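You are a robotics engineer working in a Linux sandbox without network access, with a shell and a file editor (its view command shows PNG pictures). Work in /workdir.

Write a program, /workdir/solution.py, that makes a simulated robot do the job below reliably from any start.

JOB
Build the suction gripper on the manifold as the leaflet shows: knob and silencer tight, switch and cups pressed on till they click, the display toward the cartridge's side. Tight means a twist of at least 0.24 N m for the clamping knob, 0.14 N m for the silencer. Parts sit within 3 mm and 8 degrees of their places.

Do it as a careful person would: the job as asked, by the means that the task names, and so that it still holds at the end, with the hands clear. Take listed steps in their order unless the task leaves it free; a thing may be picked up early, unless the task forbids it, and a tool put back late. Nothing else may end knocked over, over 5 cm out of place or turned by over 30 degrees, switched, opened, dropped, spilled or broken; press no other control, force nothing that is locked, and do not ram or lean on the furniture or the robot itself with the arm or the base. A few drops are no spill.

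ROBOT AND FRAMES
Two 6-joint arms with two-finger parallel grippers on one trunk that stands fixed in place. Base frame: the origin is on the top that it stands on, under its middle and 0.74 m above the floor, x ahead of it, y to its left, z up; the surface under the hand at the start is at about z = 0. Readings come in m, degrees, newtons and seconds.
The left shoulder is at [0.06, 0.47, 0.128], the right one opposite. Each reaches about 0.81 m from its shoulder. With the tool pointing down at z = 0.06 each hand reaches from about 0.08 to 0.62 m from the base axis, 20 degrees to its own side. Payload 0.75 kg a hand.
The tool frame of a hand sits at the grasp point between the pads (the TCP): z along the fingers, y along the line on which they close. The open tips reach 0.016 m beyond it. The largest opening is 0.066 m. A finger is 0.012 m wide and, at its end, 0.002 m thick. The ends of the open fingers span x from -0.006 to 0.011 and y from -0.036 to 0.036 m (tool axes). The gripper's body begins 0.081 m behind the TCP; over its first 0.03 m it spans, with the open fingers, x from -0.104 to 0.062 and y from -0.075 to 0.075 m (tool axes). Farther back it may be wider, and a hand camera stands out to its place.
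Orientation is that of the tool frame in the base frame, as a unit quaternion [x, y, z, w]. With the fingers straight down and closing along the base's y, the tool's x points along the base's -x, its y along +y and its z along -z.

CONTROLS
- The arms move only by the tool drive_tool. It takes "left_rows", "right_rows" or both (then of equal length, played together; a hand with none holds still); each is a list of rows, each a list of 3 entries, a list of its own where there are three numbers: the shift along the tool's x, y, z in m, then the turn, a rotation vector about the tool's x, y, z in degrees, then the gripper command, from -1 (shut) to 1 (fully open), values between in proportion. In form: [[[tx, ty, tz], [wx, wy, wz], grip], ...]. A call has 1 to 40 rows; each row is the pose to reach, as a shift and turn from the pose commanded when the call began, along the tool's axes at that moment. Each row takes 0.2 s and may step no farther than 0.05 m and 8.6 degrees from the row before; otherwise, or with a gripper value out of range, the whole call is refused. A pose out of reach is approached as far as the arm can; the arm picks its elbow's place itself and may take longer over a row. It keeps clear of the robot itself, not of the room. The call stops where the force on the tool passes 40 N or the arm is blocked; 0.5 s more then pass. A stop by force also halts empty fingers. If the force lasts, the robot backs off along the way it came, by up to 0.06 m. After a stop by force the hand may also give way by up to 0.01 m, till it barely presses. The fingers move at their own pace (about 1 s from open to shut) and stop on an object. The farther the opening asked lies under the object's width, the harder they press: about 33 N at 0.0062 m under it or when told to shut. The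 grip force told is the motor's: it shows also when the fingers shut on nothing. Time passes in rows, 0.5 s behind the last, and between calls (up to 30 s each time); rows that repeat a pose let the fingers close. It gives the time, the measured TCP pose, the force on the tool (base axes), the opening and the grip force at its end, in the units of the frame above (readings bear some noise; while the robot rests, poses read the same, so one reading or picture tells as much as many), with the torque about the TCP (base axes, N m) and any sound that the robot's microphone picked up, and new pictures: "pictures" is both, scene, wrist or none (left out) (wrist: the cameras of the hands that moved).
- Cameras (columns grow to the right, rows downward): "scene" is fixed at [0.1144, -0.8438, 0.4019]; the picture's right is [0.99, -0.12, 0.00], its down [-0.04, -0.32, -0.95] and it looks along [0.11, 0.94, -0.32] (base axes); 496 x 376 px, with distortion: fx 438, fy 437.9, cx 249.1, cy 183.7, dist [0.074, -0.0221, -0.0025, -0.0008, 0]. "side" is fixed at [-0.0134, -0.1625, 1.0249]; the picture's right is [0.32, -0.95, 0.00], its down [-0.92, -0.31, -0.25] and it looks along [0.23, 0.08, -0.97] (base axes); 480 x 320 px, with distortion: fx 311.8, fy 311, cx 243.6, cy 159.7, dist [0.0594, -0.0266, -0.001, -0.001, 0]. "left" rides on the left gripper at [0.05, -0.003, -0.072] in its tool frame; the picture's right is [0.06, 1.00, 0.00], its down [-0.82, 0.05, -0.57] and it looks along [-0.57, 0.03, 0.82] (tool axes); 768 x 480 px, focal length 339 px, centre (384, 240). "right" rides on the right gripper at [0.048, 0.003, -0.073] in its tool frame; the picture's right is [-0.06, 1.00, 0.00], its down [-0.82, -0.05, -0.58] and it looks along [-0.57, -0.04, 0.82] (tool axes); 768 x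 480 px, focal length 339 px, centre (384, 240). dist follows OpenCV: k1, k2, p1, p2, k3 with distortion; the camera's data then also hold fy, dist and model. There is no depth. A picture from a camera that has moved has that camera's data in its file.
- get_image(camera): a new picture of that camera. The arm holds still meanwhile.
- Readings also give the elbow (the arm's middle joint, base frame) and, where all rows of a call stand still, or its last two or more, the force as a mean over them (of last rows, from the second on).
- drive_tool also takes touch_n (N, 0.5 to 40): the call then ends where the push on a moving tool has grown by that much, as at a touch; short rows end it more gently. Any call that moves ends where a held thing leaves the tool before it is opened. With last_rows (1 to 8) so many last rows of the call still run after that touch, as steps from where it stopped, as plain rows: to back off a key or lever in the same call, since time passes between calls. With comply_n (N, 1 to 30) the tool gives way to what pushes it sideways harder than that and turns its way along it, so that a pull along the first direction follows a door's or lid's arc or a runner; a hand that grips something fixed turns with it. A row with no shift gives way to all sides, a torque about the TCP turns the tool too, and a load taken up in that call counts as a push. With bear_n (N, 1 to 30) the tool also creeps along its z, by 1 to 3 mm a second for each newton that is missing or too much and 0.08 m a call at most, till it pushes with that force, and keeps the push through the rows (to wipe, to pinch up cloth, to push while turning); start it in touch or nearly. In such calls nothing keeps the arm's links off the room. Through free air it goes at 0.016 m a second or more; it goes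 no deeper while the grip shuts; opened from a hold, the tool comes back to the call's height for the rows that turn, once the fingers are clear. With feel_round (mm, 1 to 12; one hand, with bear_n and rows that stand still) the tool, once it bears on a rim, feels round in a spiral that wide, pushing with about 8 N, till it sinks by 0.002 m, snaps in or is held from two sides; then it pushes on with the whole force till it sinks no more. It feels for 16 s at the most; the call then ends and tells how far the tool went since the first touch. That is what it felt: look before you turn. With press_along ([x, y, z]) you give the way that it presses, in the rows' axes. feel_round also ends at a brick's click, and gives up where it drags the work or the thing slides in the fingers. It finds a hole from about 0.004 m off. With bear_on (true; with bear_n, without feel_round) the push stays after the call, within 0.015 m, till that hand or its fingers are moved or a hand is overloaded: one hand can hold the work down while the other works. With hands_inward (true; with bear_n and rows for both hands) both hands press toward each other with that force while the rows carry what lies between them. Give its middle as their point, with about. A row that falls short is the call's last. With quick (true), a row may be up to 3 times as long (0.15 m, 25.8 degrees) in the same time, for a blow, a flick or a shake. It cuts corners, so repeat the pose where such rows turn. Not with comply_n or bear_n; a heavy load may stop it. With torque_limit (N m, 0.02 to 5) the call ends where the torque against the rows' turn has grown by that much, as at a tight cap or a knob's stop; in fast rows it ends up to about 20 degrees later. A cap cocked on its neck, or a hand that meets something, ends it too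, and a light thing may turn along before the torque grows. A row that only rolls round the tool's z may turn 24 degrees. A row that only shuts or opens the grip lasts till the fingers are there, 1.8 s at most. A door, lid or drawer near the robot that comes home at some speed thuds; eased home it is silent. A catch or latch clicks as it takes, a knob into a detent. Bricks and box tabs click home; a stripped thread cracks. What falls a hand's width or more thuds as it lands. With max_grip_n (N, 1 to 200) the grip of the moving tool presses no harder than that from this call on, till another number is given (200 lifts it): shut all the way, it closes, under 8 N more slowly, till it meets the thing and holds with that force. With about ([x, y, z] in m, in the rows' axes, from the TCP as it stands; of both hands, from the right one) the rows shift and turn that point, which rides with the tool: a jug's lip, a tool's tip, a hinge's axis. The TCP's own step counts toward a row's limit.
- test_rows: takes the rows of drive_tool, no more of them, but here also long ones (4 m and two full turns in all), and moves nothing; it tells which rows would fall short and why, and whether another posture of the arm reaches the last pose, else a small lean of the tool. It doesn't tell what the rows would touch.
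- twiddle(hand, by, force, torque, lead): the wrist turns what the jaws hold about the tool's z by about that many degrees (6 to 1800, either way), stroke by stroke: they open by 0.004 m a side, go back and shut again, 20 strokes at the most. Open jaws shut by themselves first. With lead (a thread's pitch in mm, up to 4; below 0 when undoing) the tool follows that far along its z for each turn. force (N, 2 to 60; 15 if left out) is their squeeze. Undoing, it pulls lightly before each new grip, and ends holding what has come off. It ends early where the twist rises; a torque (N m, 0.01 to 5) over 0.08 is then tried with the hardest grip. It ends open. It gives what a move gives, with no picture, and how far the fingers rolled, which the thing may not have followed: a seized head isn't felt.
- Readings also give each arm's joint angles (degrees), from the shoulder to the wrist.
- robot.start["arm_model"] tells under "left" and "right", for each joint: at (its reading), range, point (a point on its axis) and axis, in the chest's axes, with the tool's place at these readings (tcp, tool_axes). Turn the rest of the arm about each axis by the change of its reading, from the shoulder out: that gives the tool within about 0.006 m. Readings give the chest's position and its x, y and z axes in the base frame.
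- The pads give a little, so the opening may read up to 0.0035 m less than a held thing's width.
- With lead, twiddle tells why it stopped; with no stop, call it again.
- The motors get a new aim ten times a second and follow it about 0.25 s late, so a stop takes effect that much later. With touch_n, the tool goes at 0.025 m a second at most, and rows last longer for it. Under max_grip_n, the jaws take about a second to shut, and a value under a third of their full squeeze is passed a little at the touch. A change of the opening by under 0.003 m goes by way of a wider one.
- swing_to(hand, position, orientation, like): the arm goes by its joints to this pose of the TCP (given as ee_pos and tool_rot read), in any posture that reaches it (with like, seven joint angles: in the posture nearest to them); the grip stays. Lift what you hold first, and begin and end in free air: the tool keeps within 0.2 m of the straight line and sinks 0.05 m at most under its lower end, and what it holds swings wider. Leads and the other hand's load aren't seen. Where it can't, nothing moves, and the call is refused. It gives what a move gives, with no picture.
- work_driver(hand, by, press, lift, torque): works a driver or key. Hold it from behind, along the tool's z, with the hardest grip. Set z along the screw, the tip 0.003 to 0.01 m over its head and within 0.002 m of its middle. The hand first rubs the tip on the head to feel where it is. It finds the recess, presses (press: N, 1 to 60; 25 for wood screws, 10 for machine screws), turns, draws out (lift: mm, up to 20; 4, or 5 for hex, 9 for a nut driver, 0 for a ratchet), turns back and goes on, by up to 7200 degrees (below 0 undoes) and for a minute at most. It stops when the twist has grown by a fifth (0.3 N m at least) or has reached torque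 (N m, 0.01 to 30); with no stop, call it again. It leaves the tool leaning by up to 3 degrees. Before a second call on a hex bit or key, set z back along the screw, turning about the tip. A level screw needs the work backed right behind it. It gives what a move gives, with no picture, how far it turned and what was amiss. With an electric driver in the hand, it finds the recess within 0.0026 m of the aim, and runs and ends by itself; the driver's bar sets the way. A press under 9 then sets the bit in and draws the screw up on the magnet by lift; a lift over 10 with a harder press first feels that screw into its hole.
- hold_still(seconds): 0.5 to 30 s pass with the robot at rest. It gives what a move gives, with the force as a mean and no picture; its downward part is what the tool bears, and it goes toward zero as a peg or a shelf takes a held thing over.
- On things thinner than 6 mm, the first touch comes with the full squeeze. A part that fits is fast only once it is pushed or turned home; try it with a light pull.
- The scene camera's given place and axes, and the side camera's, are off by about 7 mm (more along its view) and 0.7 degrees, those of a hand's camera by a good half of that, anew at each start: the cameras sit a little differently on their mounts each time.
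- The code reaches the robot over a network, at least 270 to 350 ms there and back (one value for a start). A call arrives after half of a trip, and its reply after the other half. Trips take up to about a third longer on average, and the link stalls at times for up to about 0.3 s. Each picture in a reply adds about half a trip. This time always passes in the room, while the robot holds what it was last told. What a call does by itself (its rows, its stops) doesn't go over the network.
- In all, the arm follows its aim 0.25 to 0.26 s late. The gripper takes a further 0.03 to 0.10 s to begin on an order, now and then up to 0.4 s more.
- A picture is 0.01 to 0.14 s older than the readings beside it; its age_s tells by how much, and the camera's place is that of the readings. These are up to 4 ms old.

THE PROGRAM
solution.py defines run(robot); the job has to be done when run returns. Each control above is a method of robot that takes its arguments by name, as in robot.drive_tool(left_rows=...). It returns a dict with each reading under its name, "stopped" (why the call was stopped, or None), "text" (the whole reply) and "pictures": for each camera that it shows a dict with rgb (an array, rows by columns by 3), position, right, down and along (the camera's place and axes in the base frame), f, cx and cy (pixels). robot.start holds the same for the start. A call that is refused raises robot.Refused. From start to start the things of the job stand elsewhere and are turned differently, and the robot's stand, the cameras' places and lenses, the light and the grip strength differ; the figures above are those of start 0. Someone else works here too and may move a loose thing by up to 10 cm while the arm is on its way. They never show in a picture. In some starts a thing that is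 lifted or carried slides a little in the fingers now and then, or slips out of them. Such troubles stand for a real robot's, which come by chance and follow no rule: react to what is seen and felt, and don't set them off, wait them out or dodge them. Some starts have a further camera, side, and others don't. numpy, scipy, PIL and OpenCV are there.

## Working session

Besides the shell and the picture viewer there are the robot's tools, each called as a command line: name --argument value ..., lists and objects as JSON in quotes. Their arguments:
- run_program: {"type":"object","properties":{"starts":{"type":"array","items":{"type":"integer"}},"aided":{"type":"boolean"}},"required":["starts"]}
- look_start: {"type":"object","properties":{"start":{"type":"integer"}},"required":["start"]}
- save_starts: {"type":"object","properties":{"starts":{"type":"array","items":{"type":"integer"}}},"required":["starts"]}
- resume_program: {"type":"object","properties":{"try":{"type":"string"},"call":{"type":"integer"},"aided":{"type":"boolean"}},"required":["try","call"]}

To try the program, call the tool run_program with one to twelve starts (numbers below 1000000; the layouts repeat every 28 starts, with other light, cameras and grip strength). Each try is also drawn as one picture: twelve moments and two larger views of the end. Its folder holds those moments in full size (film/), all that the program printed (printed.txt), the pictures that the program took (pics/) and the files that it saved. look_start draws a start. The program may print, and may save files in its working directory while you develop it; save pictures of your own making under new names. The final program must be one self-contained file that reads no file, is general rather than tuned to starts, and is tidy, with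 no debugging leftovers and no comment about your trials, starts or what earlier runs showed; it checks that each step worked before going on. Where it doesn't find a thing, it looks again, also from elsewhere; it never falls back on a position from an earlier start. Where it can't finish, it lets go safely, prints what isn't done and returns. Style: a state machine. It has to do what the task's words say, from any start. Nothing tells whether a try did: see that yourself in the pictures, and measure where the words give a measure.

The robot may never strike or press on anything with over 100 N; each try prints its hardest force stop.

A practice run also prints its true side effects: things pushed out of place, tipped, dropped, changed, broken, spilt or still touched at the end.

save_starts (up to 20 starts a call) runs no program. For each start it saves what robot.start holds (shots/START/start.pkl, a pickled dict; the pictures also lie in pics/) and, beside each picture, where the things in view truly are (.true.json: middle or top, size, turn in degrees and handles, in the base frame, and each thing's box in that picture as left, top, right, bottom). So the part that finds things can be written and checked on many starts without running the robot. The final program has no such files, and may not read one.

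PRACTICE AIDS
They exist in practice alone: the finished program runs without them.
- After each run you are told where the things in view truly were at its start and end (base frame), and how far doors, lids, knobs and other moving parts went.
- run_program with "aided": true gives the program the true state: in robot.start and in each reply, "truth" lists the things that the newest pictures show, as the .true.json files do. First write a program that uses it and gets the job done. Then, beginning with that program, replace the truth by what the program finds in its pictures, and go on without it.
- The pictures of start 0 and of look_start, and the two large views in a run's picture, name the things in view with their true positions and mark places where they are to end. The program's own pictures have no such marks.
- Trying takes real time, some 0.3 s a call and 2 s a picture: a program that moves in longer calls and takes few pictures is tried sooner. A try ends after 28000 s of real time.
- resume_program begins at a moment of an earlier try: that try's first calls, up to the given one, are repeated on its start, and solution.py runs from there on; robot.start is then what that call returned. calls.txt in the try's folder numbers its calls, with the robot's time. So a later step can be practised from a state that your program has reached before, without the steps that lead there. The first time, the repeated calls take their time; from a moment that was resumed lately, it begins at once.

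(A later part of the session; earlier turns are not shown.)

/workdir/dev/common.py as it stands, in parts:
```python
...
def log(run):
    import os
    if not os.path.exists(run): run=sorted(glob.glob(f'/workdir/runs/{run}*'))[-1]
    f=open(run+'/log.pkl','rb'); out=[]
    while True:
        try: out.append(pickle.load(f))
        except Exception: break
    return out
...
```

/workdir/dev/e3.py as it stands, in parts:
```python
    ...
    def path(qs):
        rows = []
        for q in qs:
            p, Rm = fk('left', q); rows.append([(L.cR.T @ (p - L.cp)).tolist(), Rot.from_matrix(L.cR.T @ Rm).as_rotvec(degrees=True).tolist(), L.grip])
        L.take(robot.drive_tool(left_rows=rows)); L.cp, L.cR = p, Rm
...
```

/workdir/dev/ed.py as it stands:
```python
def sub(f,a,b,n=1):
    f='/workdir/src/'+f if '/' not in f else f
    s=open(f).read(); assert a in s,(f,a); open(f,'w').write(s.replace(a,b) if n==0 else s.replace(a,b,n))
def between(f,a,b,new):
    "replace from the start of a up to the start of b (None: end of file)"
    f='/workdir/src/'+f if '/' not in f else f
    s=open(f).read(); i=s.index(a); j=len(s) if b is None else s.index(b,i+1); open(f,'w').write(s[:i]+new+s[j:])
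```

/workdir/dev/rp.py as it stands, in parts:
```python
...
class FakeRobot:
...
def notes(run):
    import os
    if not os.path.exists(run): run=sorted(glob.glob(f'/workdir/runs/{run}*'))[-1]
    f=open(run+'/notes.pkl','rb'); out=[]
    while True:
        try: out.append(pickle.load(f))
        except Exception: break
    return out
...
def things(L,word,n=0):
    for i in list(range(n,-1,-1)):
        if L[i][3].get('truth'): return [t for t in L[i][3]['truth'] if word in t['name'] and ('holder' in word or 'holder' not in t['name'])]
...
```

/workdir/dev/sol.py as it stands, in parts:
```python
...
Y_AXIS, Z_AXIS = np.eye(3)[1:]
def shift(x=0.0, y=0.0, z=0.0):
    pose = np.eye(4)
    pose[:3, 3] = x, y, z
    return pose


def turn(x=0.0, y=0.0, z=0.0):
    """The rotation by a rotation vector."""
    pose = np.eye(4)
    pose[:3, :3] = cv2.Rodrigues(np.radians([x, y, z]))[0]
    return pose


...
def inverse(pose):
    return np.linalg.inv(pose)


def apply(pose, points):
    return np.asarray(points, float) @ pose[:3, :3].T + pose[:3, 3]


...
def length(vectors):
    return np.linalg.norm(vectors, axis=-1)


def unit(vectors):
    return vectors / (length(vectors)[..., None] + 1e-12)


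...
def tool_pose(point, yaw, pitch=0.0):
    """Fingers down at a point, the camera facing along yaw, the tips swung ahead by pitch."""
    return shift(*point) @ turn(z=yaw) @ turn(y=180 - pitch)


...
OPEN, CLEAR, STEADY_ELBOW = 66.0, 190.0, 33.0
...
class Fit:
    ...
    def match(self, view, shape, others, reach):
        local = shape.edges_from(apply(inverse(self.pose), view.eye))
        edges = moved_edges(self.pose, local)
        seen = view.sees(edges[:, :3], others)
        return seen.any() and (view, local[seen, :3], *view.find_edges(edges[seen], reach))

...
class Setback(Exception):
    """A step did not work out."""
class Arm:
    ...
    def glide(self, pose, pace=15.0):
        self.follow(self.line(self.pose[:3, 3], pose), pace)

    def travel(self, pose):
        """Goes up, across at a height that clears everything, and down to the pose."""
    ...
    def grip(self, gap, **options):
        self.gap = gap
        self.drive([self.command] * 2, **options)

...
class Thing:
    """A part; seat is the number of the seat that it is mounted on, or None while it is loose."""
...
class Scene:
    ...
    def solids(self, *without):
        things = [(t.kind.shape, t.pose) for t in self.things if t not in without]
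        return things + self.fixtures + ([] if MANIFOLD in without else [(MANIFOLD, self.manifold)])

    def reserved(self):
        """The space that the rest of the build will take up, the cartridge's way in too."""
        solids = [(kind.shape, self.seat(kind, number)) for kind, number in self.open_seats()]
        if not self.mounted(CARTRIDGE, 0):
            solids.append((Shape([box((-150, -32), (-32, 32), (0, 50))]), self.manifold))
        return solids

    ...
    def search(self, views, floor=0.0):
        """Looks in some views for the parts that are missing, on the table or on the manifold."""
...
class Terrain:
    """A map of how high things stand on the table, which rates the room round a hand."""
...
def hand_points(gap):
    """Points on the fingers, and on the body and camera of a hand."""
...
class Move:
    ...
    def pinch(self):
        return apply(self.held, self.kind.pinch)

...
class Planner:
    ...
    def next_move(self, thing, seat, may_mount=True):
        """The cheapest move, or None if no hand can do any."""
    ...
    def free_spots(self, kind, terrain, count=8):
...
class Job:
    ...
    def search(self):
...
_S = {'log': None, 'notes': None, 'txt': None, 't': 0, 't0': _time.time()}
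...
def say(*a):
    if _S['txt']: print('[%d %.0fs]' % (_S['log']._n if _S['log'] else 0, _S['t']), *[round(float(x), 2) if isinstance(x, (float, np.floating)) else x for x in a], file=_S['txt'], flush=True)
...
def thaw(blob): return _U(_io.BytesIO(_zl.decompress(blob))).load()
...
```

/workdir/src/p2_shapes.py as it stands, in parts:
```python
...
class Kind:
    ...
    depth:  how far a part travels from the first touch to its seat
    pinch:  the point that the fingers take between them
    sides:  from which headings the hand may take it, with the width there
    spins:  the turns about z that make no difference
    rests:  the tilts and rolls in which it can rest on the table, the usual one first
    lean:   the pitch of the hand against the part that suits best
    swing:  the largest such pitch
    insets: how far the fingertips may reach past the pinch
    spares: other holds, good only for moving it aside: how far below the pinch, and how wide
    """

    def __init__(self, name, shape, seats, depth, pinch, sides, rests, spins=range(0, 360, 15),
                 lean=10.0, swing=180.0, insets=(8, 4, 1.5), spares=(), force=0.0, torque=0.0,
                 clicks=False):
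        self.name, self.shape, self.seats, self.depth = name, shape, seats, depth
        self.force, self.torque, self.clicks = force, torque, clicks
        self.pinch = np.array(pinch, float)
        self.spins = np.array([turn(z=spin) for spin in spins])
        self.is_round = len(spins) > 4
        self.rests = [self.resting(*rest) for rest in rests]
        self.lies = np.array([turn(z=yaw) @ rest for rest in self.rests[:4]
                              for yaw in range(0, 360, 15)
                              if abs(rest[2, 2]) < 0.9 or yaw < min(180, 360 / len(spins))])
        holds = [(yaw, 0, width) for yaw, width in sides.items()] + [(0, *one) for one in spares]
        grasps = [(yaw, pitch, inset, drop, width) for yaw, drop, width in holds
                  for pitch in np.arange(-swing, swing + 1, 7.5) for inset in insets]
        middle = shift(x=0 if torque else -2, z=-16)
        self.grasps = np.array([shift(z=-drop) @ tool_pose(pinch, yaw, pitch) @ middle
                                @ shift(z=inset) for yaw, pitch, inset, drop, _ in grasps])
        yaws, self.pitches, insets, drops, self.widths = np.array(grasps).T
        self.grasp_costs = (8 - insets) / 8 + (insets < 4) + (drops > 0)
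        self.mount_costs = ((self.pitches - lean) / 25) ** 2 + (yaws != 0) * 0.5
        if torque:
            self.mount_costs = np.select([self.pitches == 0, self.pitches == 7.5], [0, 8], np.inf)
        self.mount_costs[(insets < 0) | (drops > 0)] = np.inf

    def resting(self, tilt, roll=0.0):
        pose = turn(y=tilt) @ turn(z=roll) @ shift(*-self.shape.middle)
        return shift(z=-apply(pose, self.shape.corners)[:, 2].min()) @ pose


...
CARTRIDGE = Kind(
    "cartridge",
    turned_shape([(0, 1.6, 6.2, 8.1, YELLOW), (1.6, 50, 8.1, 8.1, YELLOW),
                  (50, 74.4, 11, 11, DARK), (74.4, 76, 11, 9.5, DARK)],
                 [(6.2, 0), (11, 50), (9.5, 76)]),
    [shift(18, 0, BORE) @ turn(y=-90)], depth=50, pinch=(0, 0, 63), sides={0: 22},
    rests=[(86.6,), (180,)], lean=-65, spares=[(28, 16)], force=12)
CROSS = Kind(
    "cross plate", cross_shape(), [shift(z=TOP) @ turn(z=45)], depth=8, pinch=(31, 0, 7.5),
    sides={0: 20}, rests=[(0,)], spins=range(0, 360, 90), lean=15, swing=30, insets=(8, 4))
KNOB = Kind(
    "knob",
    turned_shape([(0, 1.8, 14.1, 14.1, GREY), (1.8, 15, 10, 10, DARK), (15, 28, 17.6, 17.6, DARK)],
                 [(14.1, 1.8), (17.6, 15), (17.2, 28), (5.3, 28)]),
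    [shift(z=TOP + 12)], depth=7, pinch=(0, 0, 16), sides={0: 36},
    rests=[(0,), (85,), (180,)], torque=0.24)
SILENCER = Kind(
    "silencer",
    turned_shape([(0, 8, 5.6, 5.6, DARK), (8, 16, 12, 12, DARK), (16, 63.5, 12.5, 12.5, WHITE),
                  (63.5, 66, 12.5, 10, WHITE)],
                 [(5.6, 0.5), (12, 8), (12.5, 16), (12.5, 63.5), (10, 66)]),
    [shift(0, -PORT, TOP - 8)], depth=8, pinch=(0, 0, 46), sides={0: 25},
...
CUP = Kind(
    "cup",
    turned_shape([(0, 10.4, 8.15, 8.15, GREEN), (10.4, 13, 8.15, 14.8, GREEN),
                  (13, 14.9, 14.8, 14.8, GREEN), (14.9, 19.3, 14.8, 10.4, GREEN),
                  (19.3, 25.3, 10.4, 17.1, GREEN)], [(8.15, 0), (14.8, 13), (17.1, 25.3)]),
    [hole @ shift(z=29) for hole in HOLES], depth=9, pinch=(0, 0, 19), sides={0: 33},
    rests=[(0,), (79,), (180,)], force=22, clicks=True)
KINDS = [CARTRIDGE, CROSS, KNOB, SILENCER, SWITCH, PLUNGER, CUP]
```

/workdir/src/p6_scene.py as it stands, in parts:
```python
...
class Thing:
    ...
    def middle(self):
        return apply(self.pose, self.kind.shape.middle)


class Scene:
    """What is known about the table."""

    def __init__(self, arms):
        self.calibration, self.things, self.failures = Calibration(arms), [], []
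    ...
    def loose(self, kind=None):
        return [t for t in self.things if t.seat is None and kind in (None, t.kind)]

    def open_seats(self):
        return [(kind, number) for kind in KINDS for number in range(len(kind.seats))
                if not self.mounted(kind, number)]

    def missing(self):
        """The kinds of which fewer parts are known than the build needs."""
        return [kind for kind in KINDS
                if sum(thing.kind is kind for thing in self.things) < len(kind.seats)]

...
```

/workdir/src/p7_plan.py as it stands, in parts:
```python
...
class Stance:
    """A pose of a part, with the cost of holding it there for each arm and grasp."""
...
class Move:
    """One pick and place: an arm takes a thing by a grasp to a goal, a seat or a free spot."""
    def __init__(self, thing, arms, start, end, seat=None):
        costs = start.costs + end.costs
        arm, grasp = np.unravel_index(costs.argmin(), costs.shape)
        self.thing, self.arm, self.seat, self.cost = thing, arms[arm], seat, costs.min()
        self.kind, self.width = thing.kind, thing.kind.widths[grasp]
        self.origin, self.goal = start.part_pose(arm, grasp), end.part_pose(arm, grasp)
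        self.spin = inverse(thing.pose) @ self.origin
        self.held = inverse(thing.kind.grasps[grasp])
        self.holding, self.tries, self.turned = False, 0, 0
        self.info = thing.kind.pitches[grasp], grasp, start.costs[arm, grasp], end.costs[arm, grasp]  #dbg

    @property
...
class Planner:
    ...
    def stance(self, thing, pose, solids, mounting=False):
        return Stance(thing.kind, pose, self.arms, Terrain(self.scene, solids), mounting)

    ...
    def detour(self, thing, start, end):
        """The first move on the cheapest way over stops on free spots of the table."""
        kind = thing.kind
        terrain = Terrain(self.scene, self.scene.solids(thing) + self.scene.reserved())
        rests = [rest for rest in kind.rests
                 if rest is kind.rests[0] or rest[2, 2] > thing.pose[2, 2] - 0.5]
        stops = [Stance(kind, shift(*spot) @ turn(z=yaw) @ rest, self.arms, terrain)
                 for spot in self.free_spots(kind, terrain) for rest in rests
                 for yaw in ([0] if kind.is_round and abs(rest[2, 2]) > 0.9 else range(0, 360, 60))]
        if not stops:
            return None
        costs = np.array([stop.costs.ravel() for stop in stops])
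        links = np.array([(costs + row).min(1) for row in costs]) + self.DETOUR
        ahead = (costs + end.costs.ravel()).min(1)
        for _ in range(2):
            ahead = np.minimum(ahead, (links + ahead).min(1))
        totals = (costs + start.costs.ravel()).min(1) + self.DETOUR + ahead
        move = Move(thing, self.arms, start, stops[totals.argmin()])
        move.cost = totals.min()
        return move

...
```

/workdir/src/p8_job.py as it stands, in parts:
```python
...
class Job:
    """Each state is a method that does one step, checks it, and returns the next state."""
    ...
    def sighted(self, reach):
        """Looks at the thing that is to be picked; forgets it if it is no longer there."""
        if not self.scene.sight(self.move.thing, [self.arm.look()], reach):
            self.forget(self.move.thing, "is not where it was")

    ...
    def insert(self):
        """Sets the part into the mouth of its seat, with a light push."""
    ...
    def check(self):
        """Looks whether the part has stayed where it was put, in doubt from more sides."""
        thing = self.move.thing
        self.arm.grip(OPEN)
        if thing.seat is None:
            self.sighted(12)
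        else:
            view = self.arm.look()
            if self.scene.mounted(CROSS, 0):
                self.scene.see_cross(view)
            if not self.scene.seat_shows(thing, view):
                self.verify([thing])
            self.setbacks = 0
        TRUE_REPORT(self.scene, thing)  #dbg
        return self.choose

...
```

```bash
cd /workdir && for r in 033_start246 033_start199 033_start216 034_start227 034_start244; do echo == $r; awk '/STATE align switch/{f=1} /STATE release switch/{f=0} f' runs/$r/dbg.txt | grep -v "steer\|STATE" | cut -c1-110; done
```

```text
== 033_start246
[398 810s] held 0.87 77 [ 0.1  -0.04 -0.2  -0.26  0.4  -0.41] open 26.9
[398 810s] base 0.78 59 [ 0.08 -0.26  0.59  0.08 -0.05 -0.13] [0.78 0.76 0.78 0.78 0.78]
[400 814s] held 0.85 77 [ 0.06 -0.03 -0.08  0.04  0.1   0.05] open 26.9
[400 814s] base 0.76 48 [ 0.15 -0.34  0.36  0.1  -0.02 -0.06] [0.75 0.74 0.75 0.72 0.76]
[402 816s] aligned [ 0.19 -0.39 13.74  0.22  0.08 -0.26] F [ 0.2 -0.9  0.8] open 26.9
[403 818s] pushed 10.7 2.0 [ 1.36 -0.68  8.96  0.46  0.4   0.19] F [-3.8  4.4 13.3] open 26.9
[404 821s] wiggled [ 1.69 -0.92  9.06  0.54  0.34  0.36] F [-4.7  5.4 12.9] open 26.9
[405 824s] wiggled [ 4.15 -4.39  9.01 -0.02 -0.26  0.2 ] F [ 0.2 -0.3  8.3] open 26.9
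[406 827s] wiggled [ 3.9  -4.57  9.03  0.15 -0.29 -0.04] F [-1.2  0.1 10.6] open 26.9
[406 827s] SETBACK the switch did not find its way in
[411 836s] held 0.85 77 [-0.05  0.04  0.07  0.04  0.01 -0.01] open 26.9
[411 836s] base 0.78 59 [-0.   -0.34  0.45  0.11 -0.07 -0.12] [0.78 0.78 0.76 0.78 0.78]
[413 839s] held 0.85 77 [ 0.07 -0.01 -0.15  0.03  0.02 -0.22] open 26.9
[413 839s] base 0.8 47 [0.11 0.18 0.56 0.05 0.05 0.22] [0.77 0.75 0.71 0.78 0.8 ]
[418 845s] aligned [-0.63  0.56 12.01  0.06  0.13  0.08] F [ 0.1  0.1 -0.8] open 26.9
[419 847s] pushed 9.0 2.0 [2.05 1.42 1.95 0.61 0.64 0.65] F [0.2 0.4 1.8] open 26.9
[420 848s]    >> drive_tool heard: snap
[420 848s] pushed 3.0 0.0 [1.77 1.73 0.27 0.78 0.79 0.54] F [-3.8  3.8  4.5] open 26.9
== 033_start199
[563 1029s] held 0.81 77 [ 0.23 -0.03 -0.17  0.07 -0.17  0.04] open 27.0
[563 1029s] base 0.81 63 [ 0.59 -0.09 -0.32 -0.14  0.05 -0.16] [0.81 0.76 0.77 0.76 0.77]
[565 1033s] held 0.84 77 [-0.02  0.05 -0.06 -0.07  0.29 -0.17] open 27.0
[565 1033s] base 0.79 42 [ 0.61 -0.13 -0.64 -0.09  0.06 -0.12] [0.77 0.79 0.77 0.61 0.75]
[572 1041s] aligned [-0.61 -0.08 11.93  0.58  0.29  0.03] F [-2.   1.8 -2.2] open 26.9
[573 1042s] pushed 8.9 2.0 [-0.1  -0.85  9.61  0.5   0.22  0.02] F [-4.5  5.4  9.2] open 26.9
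[574 1045s] wiggled [ 1.63 -3.11  9.54  0.17  0.06  0.03] F [-4.6  3.9  9.4] open 26.9
[575 1048s] wiggled [ 2.43 -4.06  9.46  0.   -0.26  0.03] F [ 1.4 -1.4  9.8] open 26.9
[576 1051s] wiggled [ 3.13 -4.99  9.79 -0.01 -0.43  0.05] F [ 1.9 -1.3  9.1] open 26.9
[576 1051s] SETBACK the switch did not find its way in
[581 1060s] held 0.81 77 [-0.02 -0.03  0.05 -0.02 -0.27  0.1 ] open 26.9
[581 1060s] base 0.78 60 [ 0.33 -0.07 -0.36 -0.15  0.06 -0.16] [0.76 0.78 0.78 0.78 0.76]
[584 1064s] held 0.81 77 [ 0.01  0.02 -0.02 -0.1  -0.02 -0.04] open 26.9
[584 1064s] base 0.78 46 [ 0.29 -0.18 -0.31 -0.09  0.07 -0.12] [0.78 0.76 0.78 0.59 0.77]
[587 1068s] aligned [ 0.02 -0.26 12.57  0.21 -0.08  0.08] F [ 1.7 -1.9  0.4] open 26.9
[588 1069s] pushed 9.6 2.0 [ 0.97 -0.12  8.85  0.44 -0.16  0.06] F [-5.5  6.4  9.3] open 26.9
[589 1072s] wiggled [0.32 0.18 8.08 0.85 0.24 0.4 ] F [-4.   5.  11.8] open 26.9
[590 1075s]    >> drive_tool heard: snap
[590 1075s] wiggled [-1.11  1.72  0.35  1.43  0.79  0.25] F [-2.2  4.4 10.5] open 26.9
[591 1077s] pushed 3.0 0.0 [-1.18  1.67  0.33  1.35  0.88  0.16] F [-4.4  5.7 10.8] open 26.9
== 033_start216
[577 1064s] held 0.87 76 [ 0.54 -0.18  1.82 -0.37 -0.37  0.41] open 26.9
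[577 1064s] base 0.84 57 [ 0.5  -0.57 -0.28 -0.07  0.08 -0.19] [0.84 0.84 0.84 0.84 0.84]
[579 1068s] held 0.87 76 [-0.11  0.08  0.16 -0.22  0.38 -0.3 ] open 26.9
[579 1068s] base 0.88 47 [ 0.41 -0.28 -0.58 -0.05  0.11 -0.15] [0.84 0.88 0.88 0.86 0.84]
[585 1074s] aligned [ 0.   -0.24 11.09  0.63  0.04  0.46] F [-2.2  1.1 -1. ] open 26.9
[586 1076s] pushed 8.1 2.0 [ 1.67 -1.06  9.36  0.47 -0.11  0.45] F [-3.3  4.   7.9] open 26.9
[587 1079s] wiggled [ 3.47 -3.    9.44  0.13 -0.6   0.4 ] F [ 0.3 -1.   9.5] open 26.9
[588 1082s] wiggled [ 3.36 -3.2   9.43  0.13 -0.44  0.39] F [ 1.7 -0.1  8.9] open 26.9
[589 1085s] wiggled [ 3.79 -3.7   9.34  0.14 -0.78  0.17] F [ 3.  -2.3  9.7] open 26.9
[589 1085s] SETBACK the switch did not find its way in
[594 1094s] held 0.88 76 [ 0.   -0.04 -0.05 -0.03 -0.24  0.11] open 26.9
[594 1094s] base 0.87 59 [ 0.55 -0.55 -0.12 -0.11  0.04 -0.2 ] [0.87 0.87 0.87 0.87 0.87]
[597 1098s] held 0.89 76 [ 0.    0.06  0.06 -0.12  0.06 -0.28] open 26.9
[597 1098s] base 0.84 42 [ 0.43 -0.35 -0.41 -0.09  0.09 -0.15] [0.82 0.82 0.84 0.62 0.81]
[601 1103s] aligned [-0.97  0.66 11.44  0.18  0.25  0.29] F [-1.5  1.8 -2.2] open 26.9
[605 1108s] aligned [ 0.14  0.45 12.73  0.18 -0.07  0.31] F [ 4.9 -4.3  1.2] open 26.9
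[606 1109s] pushed 9.7 2.0 [-1.05 -0.33  7.57  0.34  0.24  0.2 ] F [-4.7  4.2  6.7] open 26.9
[607 1112s] wiggled [-1.7   0.47  1.26  0.92  0.79  0.08] F [0.3 0.8 5.7] open 26.9
[608 1113s]    >> drive_tool heard: snap
[608 1113s] pushed 3.0 0.0 [-2.2   0.58  0.36  0.92  0.79  0.07] F [-4.8  4.3  8.6] open 26.9
== 034_start227
[584 1075s] held 0.86 77 [ 0.12 -0.04 -0.05  0.07  0.08  0.03] open 26.8
[584 1075s] base 0.93 60 [ 0.32 -0.48 -0.18  0.05  0.02 -0.12] [0.92 0.89 0.91 0.92 0.93]
[586 1078s] held 0.84 77 [-0.01 -0.    0.01  0.04  0.1   0.08] open 26.8
[586 1078s] base 0.85 48 [ 0.17 -0.02 -0.23 -0.1   0.07 -0.13] [0.85 0.85 0.79 0.85 0.85]
[593 1086s] aligned [-0.    0.76 13.86  0.06  0.08  0.24] F [-2.9  3.  -3.3] open 26.8
[594 1088s] pushed 10.9 2.0 [ 1.48 -0.46  8.33  0.39  0.24  0.25] F [-7.   7.8  6.6] open 26.8
[595 1091s] wiggled [ 2.99 -2.14  8.47 -0.02 -0.16  0.22] F [ 3.7 -4.  13.7] open 26.8
[596 1094s] wiggled [ 3.58 -2.55  8.5  -0.03 -0.32  0.23] F [ 3.1 -3.2 10. ] open 26.8
[597 1097s] wiggled [ 3.28 -1.84  8.46 -0.18 -0.31  0.2 ] F [ 3.7 -3.7 12.3] open 26.8
[597 1097s] SETBACK the switch did not find its way in
[602 1105s] held 0.86 77 [ 0.01  0.   -0.05 -0.07 -0.05 -0.15] open 26.8
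[602 1105s] base 0.81 62 [ 0.29 -0.37  0.01  0.03  0.05 -0.12] [0.81 0.81 0.81 0.81 0.79]
[604 1109s] held 0.84 77 [-0.01  0.    0.03 -0.01  0.03  0.11] open 26.8
[604 1109s] base 0.78 51 [ 0.22  0.11  0.01 -0.14  0.11 -0.14] [0.78 0.78 0.75 0.78 0.76]
[606 1111s] aligned [-0.31  0.47 13.31  0.17 -0.27 -0.21] F [ 2.8 -3.8  0.8] open 26.8
[607 1113s] pushed 10.3 2.0 [ 0.34  1.15  6.46  0.59  0.14 -0.24] F [-6.5  8.4  7.9] open 26.8
[608 1116s]    >> drive_tool heard: snap
[608 1116s] wiggled [-0.39  2.22 -0.61  1.31  0.68  0.07] F [-7.   8.3  4.1] open 26.8
[609 1117s] pushed 3.0 0.0 [-0.29  2.22 -0.71  1.31  0.68  0.07] F [-0.9  1.5 12.2] open 26.8
== 034_start244
[541 1021s] held 0.83 77 [ 0.23 -0.08  1.18 -0.8   0.01  0.3 ] open 26.7
[541 1021s] base 0.8 63 [ 0.1  -0.26 -0.21  0.01  0.11 -0.1 ] [0.8  0.77 0.8  0.78 0.76]
[543 1025s] held 0.86 77 [ 0.03  0.04 -0.04 -0.26 -0.16 -0.2 ] open 26.7
[543 1025s] base 0.79 46 [ 0.25 -0.4  -0.43  0.02  0.07 -0.1 ] [0.79 0.77 0.75 0.55 0.77]
[545 1028s] aligned [-0.51  0.63 14.01 -0.32 -0.04  0.07] F [-4.1  4.3 -2. ] open 26.7
[546 1029s] pushed 11.0 2.0 [ 1.12 -1.06  9.   -0.57 -0.28  0.06] F [-3.6  4.3  9.6] open 26.7
[547 1032s] wiggled [ 2.65 -2.92  9.06 -0.65 -0.35  0.07] F [ 3.3 -2.2 14.1] open 26.7
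[548 1035s] wiggled [ 3.25 -3.55  9.04 -0.82 -0.52 -0.01] F [-3.1  2.5  8.1] open 26.7
[549 1038s] wiggled [ 3.95 -4.56  8.94 -0.98 -0.68  0.  ] F [ 3.4 -4.  14.1] open 26.7
[549 1038s] SETBACK the switch did not find its way in
[554 1047s] held 0.85 77 [ 0.01 -0.03  0.    0.04 -0.11  0.17] open 26.7
[554 1047s] base 0.79 63 [ 0.44 -0.37 -0.21  0.04  0.07 -0.07] [0.78 0.78 0.78 0.79 0.76]
[556 1050s] held 0.83 77 [-0.05  0.02  0.02 -0.    0.22 -0.12] open 26.7
[556 1050s] base 0.76 46 [ 0.38 -0.27 -0.21  0.05  0.05 -0.05] [0.75 0.76 0.75 0.56 0.76]
[559 1054s] aligned [-0.89  0.55 12.99  0.41  0.15 -0.01] F [-3.7  3.6 -1.4] open 26.7
[563 1059s] aligned [-0.44  0.28 12.68  0.33  0.06 -0.01] F [-1.3  0.6 -1.3] open 26.7
[564 1060s] pushed 9.7 2.0 [-0.1   0.24  7.93  0.57  0.14 -0.03] F [-1.5  2.7 12.1] open 26.7
[565 1063s] wiggled [-0.56  0.51  7.14  0.66  0.39  0.04] F [-8.   8.5  7.1] open 26.7
[566 1066s] wiggled [-0.69  0.67  6.89  0.9   0.47  0.21] F [-7.3  9.4  9.3] open 26.7
[567 1069s]    >> drive_tool heard: snap
[567 1069s] wiggled [-1.17  1.74  0.15  1.31  0.71  0.16] F [-0.9  2.1 10.7] open 26.7
[568 1070s] pushed 3.0 0.0 [-1.28  1.94  0.04  1.15  0.71  0.16] F [-3.8  4.3  9.8] open 26.7
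```

```bash
cd /workdir/dev && cat > creep.py <<'EOF'
"""radial/tangential travel of the foot in push and wiggles, where it was still on top after the push"""
from rp import *
import sys,re,collections
rows=collections.defaultdict(list)
for pat in sys.argv[1:]:
  for run in sorted(glob.glob(f'/workdir/runs/{pat}*')):
    D={n:kw for n,k,kw in notes(run) if k=='drive'}
    lines=[(int(m[1]),m[2]) for l in open(run+'/dbg.txt') if (m:=re.match(r'\[(\d+) \S+ (.*)',l))]
    for i,(n,t) in enumerate(lines):
        if t.startswith('STATE insert') and n in D:
            kind=[k for k in KINDS if k.name==t[13:]][0]
            if kind is CARTRIDGE: continue
            P=D[n]['pose']; foot=apply(inverse(P),P[:3,3]-Z_AXIS*(kind.pinch[2]+8)); sh=np.array([60,470 if D[n]['side']=='left' else -470,0])
            r=unit((P[:3,3]-sh)*(1,1,0)); tg=np.cross(Z_AXIS,r)*np.sign(sh[1]); seq=[]; ok=True
            for m,u in lines[i+1:]:
                if u.startswith('SETBACK'): ok=False
                if u.startswith('STATE'): break
                if u.startswith(('pushed','wiggled')) and m in D:
                    d=apply(D[m]['pose'],foot)-apply(P,foot); h=float(re.search(r'\[(.*?)\]',u)[1].split()[2])
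                    seq.append((d@r,d@tg,h-kind.depth))
            rows[kind.name].append((run[-3:],length((P[:3,3]-sh)[:2]),ok,np.array(seq)))
for k,R in rows.items():
    R=[r for r in R if len(r[3])]
    first=np.array([r[3][0] for r in R]); direct=np.array([len(r[3])==1 for r in R])
    print(k,len(R),'direct',direct.sum(),'failed',sum(not r[2] for r in R),'push r,t direct',first[direct,:2].mean(0).round(2),first[direct,:2].std(0).round(2),'blocked',first[~direct,:2].mean(0).round(2) if (~direct).any() else '')
    for r in R:
        if not r[2]: print('    ',r[0],round(r[1]),' | '.join('%.1f %.1f %.1f'%tuple(s) for s in r[3]))
EOF
python3 creep.py 025 030 033 034
```

```text
cross plate 32 direct 26 failed 0 push r,t direct [ 0.04 -0.03] [0.74 0.85] blocked [0.03 0.02]
knob 32 direct 24 failed 0 push r,t direct [0.22 0.17] [0.57 0.84] blocked [0.17 0.19]
silencer 33 direct 29 failed 1 push r,t direct [0.18 0.3 ] [0.66 0.73] blocked [1.31 0.05]
     214 498 1.9 -0.1 0.3 | 3.3 -0.5 0.4 | 4.8 -0.5 0.2 | 6.3 -0.5 0.2
switch 39 direct 11 failed 7 push r,t direct [0.7  0.19] [0.59 1.12] blocked [0.63 0.23]
     147 495 2.2 0.4 0.1 | 3.3 0.1 0.2 | 3.5 0.1 0.2 | 5.6 -0.5 0.2
     147 495 -0.4 -0.2 -1.3 | -0.6 -0.5 -1.6 | -0.9 -0.6 -2.1 | -1.1 -0.7 -2.2
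     199 558 0.9 -0.1 0.6 | 3.7 -0.3 0.5 | 4.9 -0.3 0.5 | 6.1 -0.4 0.8
     216 556 1.7 0.7 0.4 | 4.3 0.8 0.4 | 4.4 0.6 0.4 | 5.1 0.5 0.3
     246 418 1.0 0.7 -0.0 | 1.4 0.8 0.1 | 5.6 0.5 0.0 | 5.6 0.2 0.0
     227 557 1.9 0.3 -0.7 | 4.2 0.3 -0.5 | 4.9 0.5 -0.5 | 4.1 0.7 -0.5
     244 555 2.3 0.1 0.0 | 4.7 0.0 0.1 | 5.6 0.1 0.0 | 6.8 -0.1 -0.1
plunger 128 direct 100 failed 0 push r,t direct [0.09 0.03] [0.66 0.62] blocked [0.74 0.07]
cup 128 direct 95 failed 0 push r,t direct [-0.32 -0.01] [0.62 0.42] blocked [ 0.04 -0.02]
```

```bash
cd /workdir/dev; cat > t60.py <<'EOF'
from rp import *
import time,sys
run='/workdir/runs/034_start244'; N=notes(run)
blob=[kw['job'] for n,k,kw in N if k=='state' and kw['name']=='choose' and n>230][0]
S._S['log']=FakeRobot(log(run)[0][3]); S.say=lambda *a:None
job=thaw(blob); sc=job.scene
spot=job.planner.free_spots(CROSS,Terrain(sc,sc.solids()+sc.reserved())) or job.planner.free_spots(CARTRIDGE,Terrain(sc,sc.solids()+sc.reserved())); spot=spot[0]; print(spot)
for kind in KINDS:
    if len(sys.argv)>1 and kind.name not in sys.argv[1:]: continue
    for rest in kind.rests[1:]:
        th=Thing(kind,shift(*spot)@turn(z=40)@rest); sc.things.append(th); out=[]
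        for _ in range(5):
            m=job.planner.next_move(th,0)
            if not m: out.append('NONE'); break
            out.append('%s p%.0f c%.0f->%s'%(m.arm.side[0],m.info[0],m.cost,'seat' if m.seat is not None else round(np.degrees(np.arccos(m.goal[2,2])))))
            if m.seat is not None: break
            th.pose=m.goal
        sc.things.remove(th); print(kind.name,round(np.degrees(np.arccos(rest[2,2]))),out,flush=True)
EOF
python3 t60.py
```

```text
[ 172. -118.    0.]
cartridge 180 ['r p-120 c18->87', 'l p-45 c7->seat']
knob 85 ['l p-75 c24->85', 'l p45 c17->0', 'r p8 c9->seat']
knob 180 ['NONE']
silencer 90 ['r p90 c15->90', 'l p-52 c8->0', 'r p0 c0->seat']
silencer 180 ['r p135 c17->90', 'r p52 c9->0', 'r p0 c0->seat']
switch 90 ['r p82 c16->90', 'r p52 c9->seat']
switch 90 ['l p-75 c14->90', 'l p52 c6->seat']
switch 180 ['r p-128 c23->90', 'r p-45 c9->seat']
switch 90 ['r p90 c17->90', 'l p-45 c10->0', 'l p8 c2->seat']
switch 90 ['r p82 c16->90', 'r p-45 c9->seat']
plunger 93 ['r p82 c14->93', 'r p52 c6->seat']
cup 79 ['r p52 c7->seat']
cup 180 ['NONE']
```

```bash
cd /workdir/dev && grep -n -A6 "def tool_pose" ../src/p1_geom.py; cat > t61.py <<'EOF'
from rp import *
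for kind in (CARTRIDGE,KNOB,CUP,SILENCER):
    f,b=hand_points(kind.widths.max()+14)
    for rest in kind.rests:
        T=(rest@kind.spins)[None]@kind.grasps[:,None]
        lo=[(T[...,2,:3]@p.T).min(-1)+T[...,2,3] for p in (f,b)]
        ok=(lo[0]>1)&(lo[1]>8)&(T[...,2,2]<-.5)&(abs(T[...,2,1])<.3)
        print(kind.name,round(np.degrees(np.arccos(rest[2,2]))),'pinch h',apply(rest,kind.pinch)[2].round(1),sorted(set(kind.pitches[ok.any(1)].tolist())))
EOF
python3 t61.py
```

```text
75:def tool_pose(point, yaw, pitch=0.0):
76-    """Fingers down at a point, the camera facing along yaw, the tips swung ahead by pitch."""
77-    return shift(*point) @ turn(z=yaw) @ turn(y=180 - pitch)
cartridge 87 pinch h 11.8 [-127.5, -120.0, -112.5, -105.0, -97.5, -90.0, -82.5, -75.0, -67.5, -60.0, -52.5, -45.0, -37.5, 45.0, 52.5, 60.0, 67.5, 75.0, 82.5, 90.0, 97.5, 105.0, 112.5, 120.0, 127.5, 135.0]
cartridge 180 pinch h 13.0 [-180.0, -172.5, -165.0, -157.5, -150.0, -142.5, -135.0, -127.5, -120.0, 127.5, 135.0, 142.5, 150.0, 157.5, 165.0, 172.5, 180.0]
knob 0 pinch h 16.0 [-45.0, -37.5, -30.0, -22.5, -15.0, -7.5, 0.0, 7.5, 15.0, 22.5, 30.0, 37.5, 45.0]
knob 85 pinch h 17.6 [-127.5, -120.0, -112.5, -105.0, -97.5, -90.0, -82.5, -75.0, -67.5, -60.0, -52.5, -45.0, -37.5, 45.0, 52.5, 60.0, 67.5, 75.0, 82.5, 90.0, 97.5, 105.0, 112.5, 120.0, 127.5, 135.0]
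knob 180 pinch h 12.0 [-180.0, -172.5, -165.0, -157.5, -150.0, -142.5, -135.0, 142.5, 150.0, 157.5, 165.0, 172.5, 180.0]
cup 0 pinch h 19.0 [-45.0, -37.5, -30.0, -22.5, -15.0, -7.5, 0.0, 7.5, 15.0, 22.5, 30.0, 37.5, 45.0, 52.5]
cup 79 pinch h 15.7 [-120.0, -112.5, -105.0, -97.5, -90.0, -82.5, -75.0, -67.5, -60.0, -52.5, -45.0, -37.5, -30.0, 37.5, 45.0, 52.5, 60.0, 67.5, 75.0, 82.5, 90.0, 97.5, 105.0, 112.5, 120.0, 127.5]
cup 180 pinch h 6.3 [-180.0, -172.5, -165.0, -157.5, -150.0, -142.5, 142.5, 150.0, 157.5, 165.0, 172.5, 180.0]
silencer 0 pinch h 46.0 [-52.5, -45.0, -37.5, -30.0, -22.5, -15.0, -7.5, 0.0, 7.5, 15.0, 22.5, 30.0, 37.5, 45.0, 52.5]
silencer 90 pinch h 12.5 [-127.5, -120.0, -112.5, -105.0, -97.5, -90.0, -82.5, -75.0, -67.5, -60.0, -52.5, -45.0, 52.5, 60.0, 67.5, 75.0, 82.5, 90.0, 97.5, 105.0, 112.5, 120.0, 127.5, 135.0]
silencer 180 pinch h 20.0 [-180.0, -172.5, -165.0, -157.5, -150.0, -142.5, -135.0, -127.5, 135.0, 142.5, 150.0, 157.5, 165.0, 172.5, 180.0]
```

```bash
cd /workdir && cp -r src snap/src034 && cat > /tmp/e.py <<'EOF'
import sys; sys.path.insert(0,'/workdir/dev')
from ed import *
sub('p2_shapes.py','''    spares: other holds, good only for moving it aside: how far below the pinch, and how wide
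''','''    spares: holds that only serve to move it: how far below the pinch, the width, the least pitch
''')
between('p2_shapes.py','''        holds = [(yaw, 0, width)''','''        self.grasp_costs =''','''        pitches = np.arange(-swing, swing + 1, 7.5)
        holds = [(yaw, pitch, 0, width) for yaw, width in sides.items() for pitch in pitches]
        holds += [(0, pitch, drop, width) for drop, width, least in spares
                  for pitch in pitches[abs(pitches) >= least]]
        grasps = [(*hold, inset) for hold in holds for inset in insets]
        middle = shift(x=0 if torque else -2, z=-16)
        self.grasps = np.array([shift(z=-drop) @ tool_pose(pinch, yaw, pitch) @ middle
                                @ shift(z=inset) for yaw, pitch, drop, _, inset in grasps])
        yaws, self.pitches, drops, self.widths, insets = np.array(grasps).T
''')
sub('p2_shapes.py','spares=[(28, 16)]','spares=[(28, 16, 60)]')
sub('p2_shapes.py','rests=[(0,), (79,), (180,)], force=22','rests=[(0,), (79,), (180,)], spares=[(15, 16, 110)], force=22')
sub('p7_plan.py','''        stops = [Stance(kind''','''        if thing.is_overturned:
            rests.append(kind.resting(90))
        stops = [Stance(kind''')
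sub('p7_plan.py','''        self.holding, self.tries, self.turned = False, 0, 0
''','''        self.holding, self.tries, self.turned = False, 0, 0
        self.may_topple = thing.is_overturned
''')
sub('p6_scene.py','''        return apply(self.pose, self.kind.shape.middle)

''','''        return apply(self.pose, self.kind.shape.middle)

    @property
    def is_overturned(self):
        return self.pose[2, 2] < -0.9

''')
sub('p8_job.py','''        if thing.seat is None:
            self.sighted(12)
''','''        if self.move.may_topple:
            self.scene.things.remove(thing)
            self.lost = thing
            return self.look_near
        if thing.seat is None:
            self.sighted(12)
''')
EOF
python3 /tmp/e.py && python3 dev/build.py && cd dev && python3 t60.py knob cup cartridge silencer switch | grep " 180 "; cat > flip.py <<'EOF'
_stage = {}
_choose, _check = Job.choose, Job.check
def choose(self):
    sc = self.scene
    if sc.open_seats() and not sc.missing():
        kind = sc.open_seats()[0][0]
        if kind in (KNOB, CUP) and _stage.get(kind.name, 0) < 5:
            thing = min(sc.loose(kind), key=lambda t: t.pose[2, 2] + length(t.middle - (250, 0, 0)) / 5000)
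            if thing.is_overturned:
                _stage[kind.name] = 9; say('FLIPPED', kind.name)
                return _choose(self)
            tilt = (85 if kind is KNOB else 79) if thing.pose[2, 2] > .9 else 165
            terrain = Terrain(sc, sc.solids(thing) + sc.reserved())
            stops = [Stance(kind, shift(*spot) @ turn(z=yaw) @ kind.resting(tilt), self.arms, terrain) for spot in self.planner.free_spots(kind, terrain) for yaw in range(0, 360, 60)]
            start = self.planner.stance(thing, thing.pose, sc.solids(thing))
            self.move = min((Move(thing, self.arms, start, s) for s in stops), key=lambda m: m.cost)
            _stage[kind.name] = _stage.get(kind.name, 0) + 1
            say('FLIP', kind.name, tilt, self.move.cost, np.array(self.move.info))
            if self.move.cost < 40:
                self.move.may_topple = True
                return self.reach
    return _choose(self)
Job.choose = choose
EOF
cat > chaos.py <<'EOF'
_drops = {}
_carry = Job.carry
def carry(self):
    move, arm = self.move, self.arm
    rng = np.random.default_rng(int(abs(arm.pose[0, 3]) * 1000))
    if move.tries == 0 and move.seat is not None and (move.kind.name, move.seat) not in _drops:
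        _drops[move.kind.name, move.seat] = 1
        if rng.random() < (0.9 if move.kind is CUP else 0.3):
            arm.glide(shift(z=25) @ arm.pose, 10)
            pose = arm.pose.copy(); pose[:2, 3] += rng.uniform(0, 0.8) * (move.goal[:2, 3] - pose[:2, 3]); pose[2, 3] = CLEAR
            arm.travel(pose)
            arm.grip(move.width + 12); arm.grip(0)
            say('DROP', move.kind.name, arm.pose[:3, 3])
            raise Setback('test drop of the ' + move.kind.name)
    return _carry(self)
Job.carry = carry
EOF
cd .. && python3 dev/build.py dev/flip.py
```

```text
2071 lines
cartridge 180 ['r p-128 c18->90', 'l p-45 c8->seat']
knob 180 ['r p-135 c28->90', 'l p-45 c18->0', 'r p8 c9->seat']
silencer 180 ['r p135 c17->90', 'r p52 c9->0', 'r p0 c0->seat']
switch 180 ['r p-128 c23->90', 'r p-45 c9->seat']
cup 180 ['r p135 c15->90', 'r p52 c5->seat']
2096 lines
```

run_program --starts '[56,63,64,66,75]' --aided true

```text
start 56: the program ran to its end; ended at 1724 s after 909 calls; force stops 0; side effects: none; picture: runs/035_start56/film.png
truly, at the start (base frame, m): ejector cartridge middle [0.282, 0.19, 0.01], turned 74.0 degrees; cross plate middle [0.368, 0.269, 0.006], turned -20.0 degrees; spring plunger middle [0.187, -0.094, 0.025], turned -108.0 degrees; spring plunger middle [0.241, -0.284, 0.025], turned 174.0 degrees; spring plunger middle [0.38, -0.308, 0.025], turned -121.0 degrees; spring plunger middle [0.11, -0.068, 0.025], turned 43.0 degrees; clamping knob middle [0.192, -0.329, 0.014], turned -107.0 degrees; silencer middle [0.325, 0.131, 0.033], turned 67.0 degrees; vacuum switch middle [0.174, 0.36, 0.014], turned -7.0 degrees; suction cup middle [0.401, 0.004, 0.013], turned -135.0 degrees; suction cup middle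 [0.1, 0.083, 0.013], turned 19.0 degrees; suction cup middle [0.247, -0.109, 0.013], turned -89.0 degrees; suction cup middle [0.417, -0.096, 0.013], turned -95.0 degrees; plunger holder middle [0.29, -0.24, 0.008], turned -90.0 degrees; leaflet middle [0.585, 0.034, 0.133], turned -90.0 degrees; fittings holder middle [0.192, 0.24, 0.012], turned -102.0 degrees
truly, at the end (base frame, m): ejector cartridge middle [0.31, 0.0, 0.039], turned -91.0 degrees; cross plate middle [0.33, 0.001, 0.064], turned -45.0 degrees; spring plunger middle [0.378, 0.049, 0.082], turned -78.0 degrees; spring plunger middle [0.378, -0.048, 0.082], turned 159.0 degrees; spring plunger middle [0.282, -0.047, 0.082], turned -121.0 degrees; spring plunger middle [0.282, 0.049, 0.082], turned 14.0 degrees; clamping knob middle [0.33, 0.0, 0.084], turned 144.0 degrees; silencer middle [0.33, -0.053, 0.083], turned 22.0 degrees; vacuum switch middle [0.33, 0.053, 0.071], turned -91.0 degrees; suction cup middle [0.378, 0.049, 0.112], turned 151.0 degrees; suction cup middle [0.378, -0.048, 0.112], turned 20.0 degrees; suction cup middle [0.282, -0.047, 0.112], turned -94.0 degrees; suction cup middle [0.282, 0.049, 0.112], turned -125.0 degrees; plunger holder middle [0.29, -0.24, 0.008], turned -90.0 degrees; fittings holder middle [0.192, 0.24, 0.012], turned -102.0 degrees
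Setback: the cup did not find its way in.

start 63: the program ran to its end; ended at 1979 s after 1029 calls; force stops 0; side effects: none; picture: runs/035_start63/film.png
truly, at the start (base frame, m): ejector cartridge middle [0.1, 0.11, 0.01], turned 120.0 degrees; cross plate middle [0.378, 0.254, 0.006], turned -97.0 degrees; spring plunger middle [0.398, -0.032, 0.025], turned -45.0 degrees; spring plunger middle [0.392, -0.087, 0.025], turned 13.0 degrees; spring plunger middle [0.265, -0.003, 0.025], turned 150.0 degrees; spring plunger middle [0.357, -0.094, 0.025], turned 170.0 degrees; clamping knob middle [0.104, 0.189, 0.014], turned 89.0 degrees; silencer middle [0.254, -0.052, 0.033], turned -91.0 degrees; vacuum switch middle [0.306, 0.397, 0.022], turned -59.0 degrees; suction cup middle [0.418, -0.161, 0.013], turned -25.0 degrees; suction cup middle [0.001, -0.222, 0.013], turned 11.0 degrees; suction cup middle [0.162, -0.156, 0.013], turned 147.0 degrees; suction cup middle [0.129, -0.264, 0.013], turned 167.0 degrees; plunger holder middle [0.29, -0.24, 0.008], turned -90.0 degrees; fittings holder middle [0.19, 0.235, 0.012], turned -90.0 degrees; leaflet middle [0.586, -0.081, 0.133], turned -92.0 degrees
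truly, at the end (base frame, m): ejector cartridge middle [0.31, 0.0, 0.039], turned -90.0 degrees; cross plate middle [0.33, 0.0, 0.064], turned -135.0 degrees; spring plunger middle [0.282, -0.048, 0.082], turned -26.0 degrees; spring plunger middle [0.283, 0.049, 0.082], turned -60.0 degrees; spring plunger middle [0.379, 0.048, 0.082], turned 120.0 degrees; spring plunger middle [0.378, -0.049, 0.082], turned 86.0 degrees; clamping knob middle [0.33, 0.0, 0.084], turned -90.0 degrees; silencer middle [0.33, -0.053, 0.083], turned -75.0 degrees; vacuum switch middle [0.33, 0.053, 0.071], turned -90.0 degrees; suction cup middle [0.379, 0.048, 0.112], turned -11.0 degrees; suction cup middle [0.097, -0.366, 0.013], turned -73.0 degrees; suction cup middle [0.283, 0.049, 0.112], turned 148.0 degrees; suction cup middle [0.378, -0.049, 0.112], turned 121.0 degrees; plunger holder middle [0.29, -0.24, 0.008], turned -90.0 degrees; fittings holder middle [0.19, 0.235, 0.012], turned -90.0 degrees
Setback: stopped in row 9 (right hand): the held thing left the tool; the commanded pose is now the measured one.
Setback: stopped in row 9 (right hand): the held thing left the tool; the commanded pose is now the measured one.
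Setback: the cup is not where it was.
Setback: the right arm fell short of a pose.
Setback: the right arm fell short of a pose.
Setback: the right arm fell short of a pose.
Setback: the right arm fell short of a pose.
Setback: the right arm fell short of a pose.
Setback: the right arm fell short of a pose.
Not done: cup 4 of 4 is not mounted.

start 64: the program ran to its end; ended at 1697 s after 918 calls; force stops 0; side effects: none; picture: runs/035_start64/film.png
truly, at the start (base frame, m): ejector cartridge middle [0.302, 0.102, 0.01], turned 129.0 degrees; cross plate middle [0.35, 0.186, 0.006], turned -1.0 degrees; spring plunger middle [0.138, 0.061, 0.025], turned -13.0 degrees; spring plunger middle [0.283, -0.108, 0.025], turned 8.0 degrees; spring plunger middle [0.167, -0.064, 0.025], turned 34.0 degrees; spring plunger middle [0.383, -0.151, 0.025], turned 30.0 degrees; clamping knob middle [0.213, 0.019, 0.014], turned -163.0 degrees; silencer middle [0.143, 0.117, 0.033], turned -32.0 degrees; vacuum switch middle [0.068, 0.102, 0.022], turned 160.0 degrees; suction cup middle [0.061, -0.146, 0.013], turned -95.0 degrees; suction cup middle [0.416, 0.053, 0.013], turned -58.0 degrees; suction cup middle [0.237, -0.049, 0.013], turned -160.0 degrees; suction cup middle [0.194, -0.265, 0.013], turned -33.0 degrees; plunger holder middle [0.29, -0.24, 0.008], turned -90.0 degrees; leaflet middle [0.579, -0.109, 0.133], turned -84.0 degrees; fittings holder middle [0.19, 0.235, 0.012], turned -90.0 degrees
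truly, at the end (base frame, m): ejector cartridge middle [0.31, 0.0, 0.039], turned 90.0 degrees; cross plate middle [0.33, 0.0, 0.064], turned -45.0 degrees; spring plunger middle [0.379, -0.047, 0.082], turned -72.0 degrees; spring plunger middle [0.283, -0.048, 0.082], turned -22.0 degrees; spring plunger middle [0.378, 0.048, 0.082], turned 64.0 degrees; spring plunger middle [0.282, 0.048, 0.082], turned 45.0 degrees; clamping knob middle [0.33, 0.0, 0.084], turned 78.0 degrees; silencer middle [0.33, -0.053, 0.083], turned -47.0 degrees; vacuum switch middle [0.33, 0.053, 0.071], turned -90.0 degrees; suction cup middle [0.282, 0.048, 0.112], turned -125.0 degrees; suction cup middle [0.378, 0.048, 0.112], turned -104.0 degrees; suction cup middle [0.283, -0.048, 0.112], turned -72.0 degrees; suction cup middle [0.379, -0.047, 0.112], turned -47.0 degrees; plunger holder middle [0.29, -0.24, 0.008], turned -90.0 degrees; fittings holder middle [0.19, 0.235, 0.012], turned -90.0 degrees; leaflet middle [0.579, -0.109, 0.133], turned -84.0 degrees

start 66: the program ran to its end; ended at 1900 s after 961 calls; force stops 0; side effects: none; picture: runs/035_start66/film.png
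truly, at the start (base frame, m): ejector cartridge middle [0.239, 0.274, 0.01], turned -79.0 degrees; cross plate middle [0.315, 0.18, 0.006], turned -64.0 degrees; spring plunger middle [0.316, -0.266, 0.025], turned -87.0 degrees; spring plunger middle [0.336, -0.096, 0.025], turned 146.0 degrees; spring plunger middle [0.14, -0.045, 0.025], turned -50.0 degrees; spring plunger middle [0.3, 0.043, 0.025], turned -144.0 degrees; clamping knob middle [0.132, -0.211, 0.014], turned 82.0 degrees; silencer middle [-0.043, 0.205, 0.033], turned -45.0 degrees; vacuum switch middle [0.256, 0.071, 0.014], turned -14.0 degrees; suction cup middle [0.387, -0.163, 0.013], turned 145.0 degrees; suction cup middle [0.189, -0.05, 0.013], turned 176.0 degrees; suction cup middle [0.317, -0.412, 0.013], turned 90.0 degrees; suction cup middle [0.199, -0.133, 0.013], turned 108.0 degrees; leaflet middle [0.545, -0.043, 0.133], turned -89.0 degrees; plunger holder middle [0.24, -0.29, 0.008], turned -90.0 degrees; fittings holder middle [0.14, 0.185, 0.012], turned -90.0 degrees
truly, at the end (base frame, m): ejector cartridge middle [0.26, -0.05, 0.039], turned -90.0 degrees; cross plate middle [0.28, -0.05, 0.064], turned -45.0 degrees; spring plunger middle [0.328, -0.098, 0.082], turned -102.0 degrees; spring plunger middle [0.232, -0.098, 0.082], turned -99.0 degrees; spring plunger middle [0.328, -0.002, 0.082], turned -18.0 degrees; spring plunger middle [0.232, -0.002, 0.082], turned -100.0 degrees; clamping knob middle [0.28, -0.05, 0.084], turned 32.0 degrees; silencer middle [0.28, -0.103, 0.083], turned -15.0 degrees; vacuum switch middle [0.28, 0.003, 0.071], turned -89.0 degrees; suction cup middle [0.328, -0.098, 0.112], turned 129.0 degrees; suction cup middle [0.232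, -0.002, 0.112], turned 131.0 degrees; suction cup middle [0.328, -0.002, 0.112], turned 135.0 degrees; suction cup middle [0.232, -0.098, 0.112], turned 113.0 degrees; plunger holder middle [0.24, -0.29, 0.008], turned -90.0 degrees; fittings holder middle [0.14, 0.185, 0.012], turned -90.0 degrees
Setback: the knob is not where it was.
Setback: stopped in row 10 (right hand): the held thing left the tool; the commanded pose is now the measured one.
Setback: the cup is not where it was.
Setback: the cup is not where it was.

start 75: the program ran to its end; ended at 1977 s after 1017 calls; force stops 0; side effects: none; picture: runs/035_start75/film.png
truly, at the start (base frame, m): ejector cartridge middle [0.217, 0.275, 0.024], turned -53.0 degrees; cross plate middle [0.4, 0.257, 0.006], turned -74.0 degrees; spring plunger middle [0.449, -0.341, 0.025], turned -180.0 degrees; spring plunger middle [0.286, -0.03, 0.025], turned 138.0 degrees; spring plunger middle [0.412, -0.273, 0.008], turned -89.0 degrees; spring plunger middle [0.524, 0.047, 0.008], turned 34.0 degrees; clamping knob middle [0.344, -0.049, 0.014], turned 157.0 degrees; silencer middle [0.467, 0.12, 0.012], turned 104.0 degrees; vacuum switch middle [0.28, 0.42, 0.022], turned 137.0 degrees; suction cup middle [0.449, -0.013, 0.013], turned 104.0 degrees; suction cup middle [0.27, 0.058, 0.013], turned 129.0 degrees; suction cup middle [0.252, -0.194, 0.013], turned -168.0 degrees; suction cup middle [0.2, -0.257, 0.013], turned 155.0 degrees; plunger holder middle [0.355, -0.197, 0.008], turned -95.0 degrees; fittings holder middle [0.231, 0.285, 0.012], turned -89.0 degrees; leaflet middle [0.639, 0.12, 0.133], turned -89.0 degrees
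truly, at the end (base frame, m): ejector cartridge middle [0.36, 0.05, 0.039], turned -90.0 degrees; cross plate middle [0.38, 0.05, 0.064], turned -45.0 degrees; spring plunger middle [0.428, 0.002, 0.082], turned 167.0 degrees; spring plunger middle [0.428, 0.098, 0.082], turned 93.0 degrees; spring plunger middle [0.332, 0.099, 0.082], turned -101.0 degrees; spring plunger middle [0.332, 0.002, 0.082], turned 110.0 degrees; clamping knob middle [0.38, 0.05, 0.084], turned 116.0 degrees; silencer middle [0.38, -0.003, 0.083], turned -82.0 degrees; vacuum switch middle [0.38, 0.103, 0.071], turned -90.0 degrees; suction cup middle [0.332, 0.002, 0.112], turned 106.0 degrees; suction cup middle [0.428, 0.098, 0.112], turned 143.0 degrees; suction cup middle [0.428, 0.002, 0.112], turned 177.0 degrees; suction cup middle [0.332, 0.099, 0.112], turned -151.0 degrees; fittings holder middle [0.229, 0.285, 0.012], turned -90.0 degrees; plunger holder middle [0.355, -0.197, 0.008], turned -95.0 degrees
Setback: the cup is not where it was.
```

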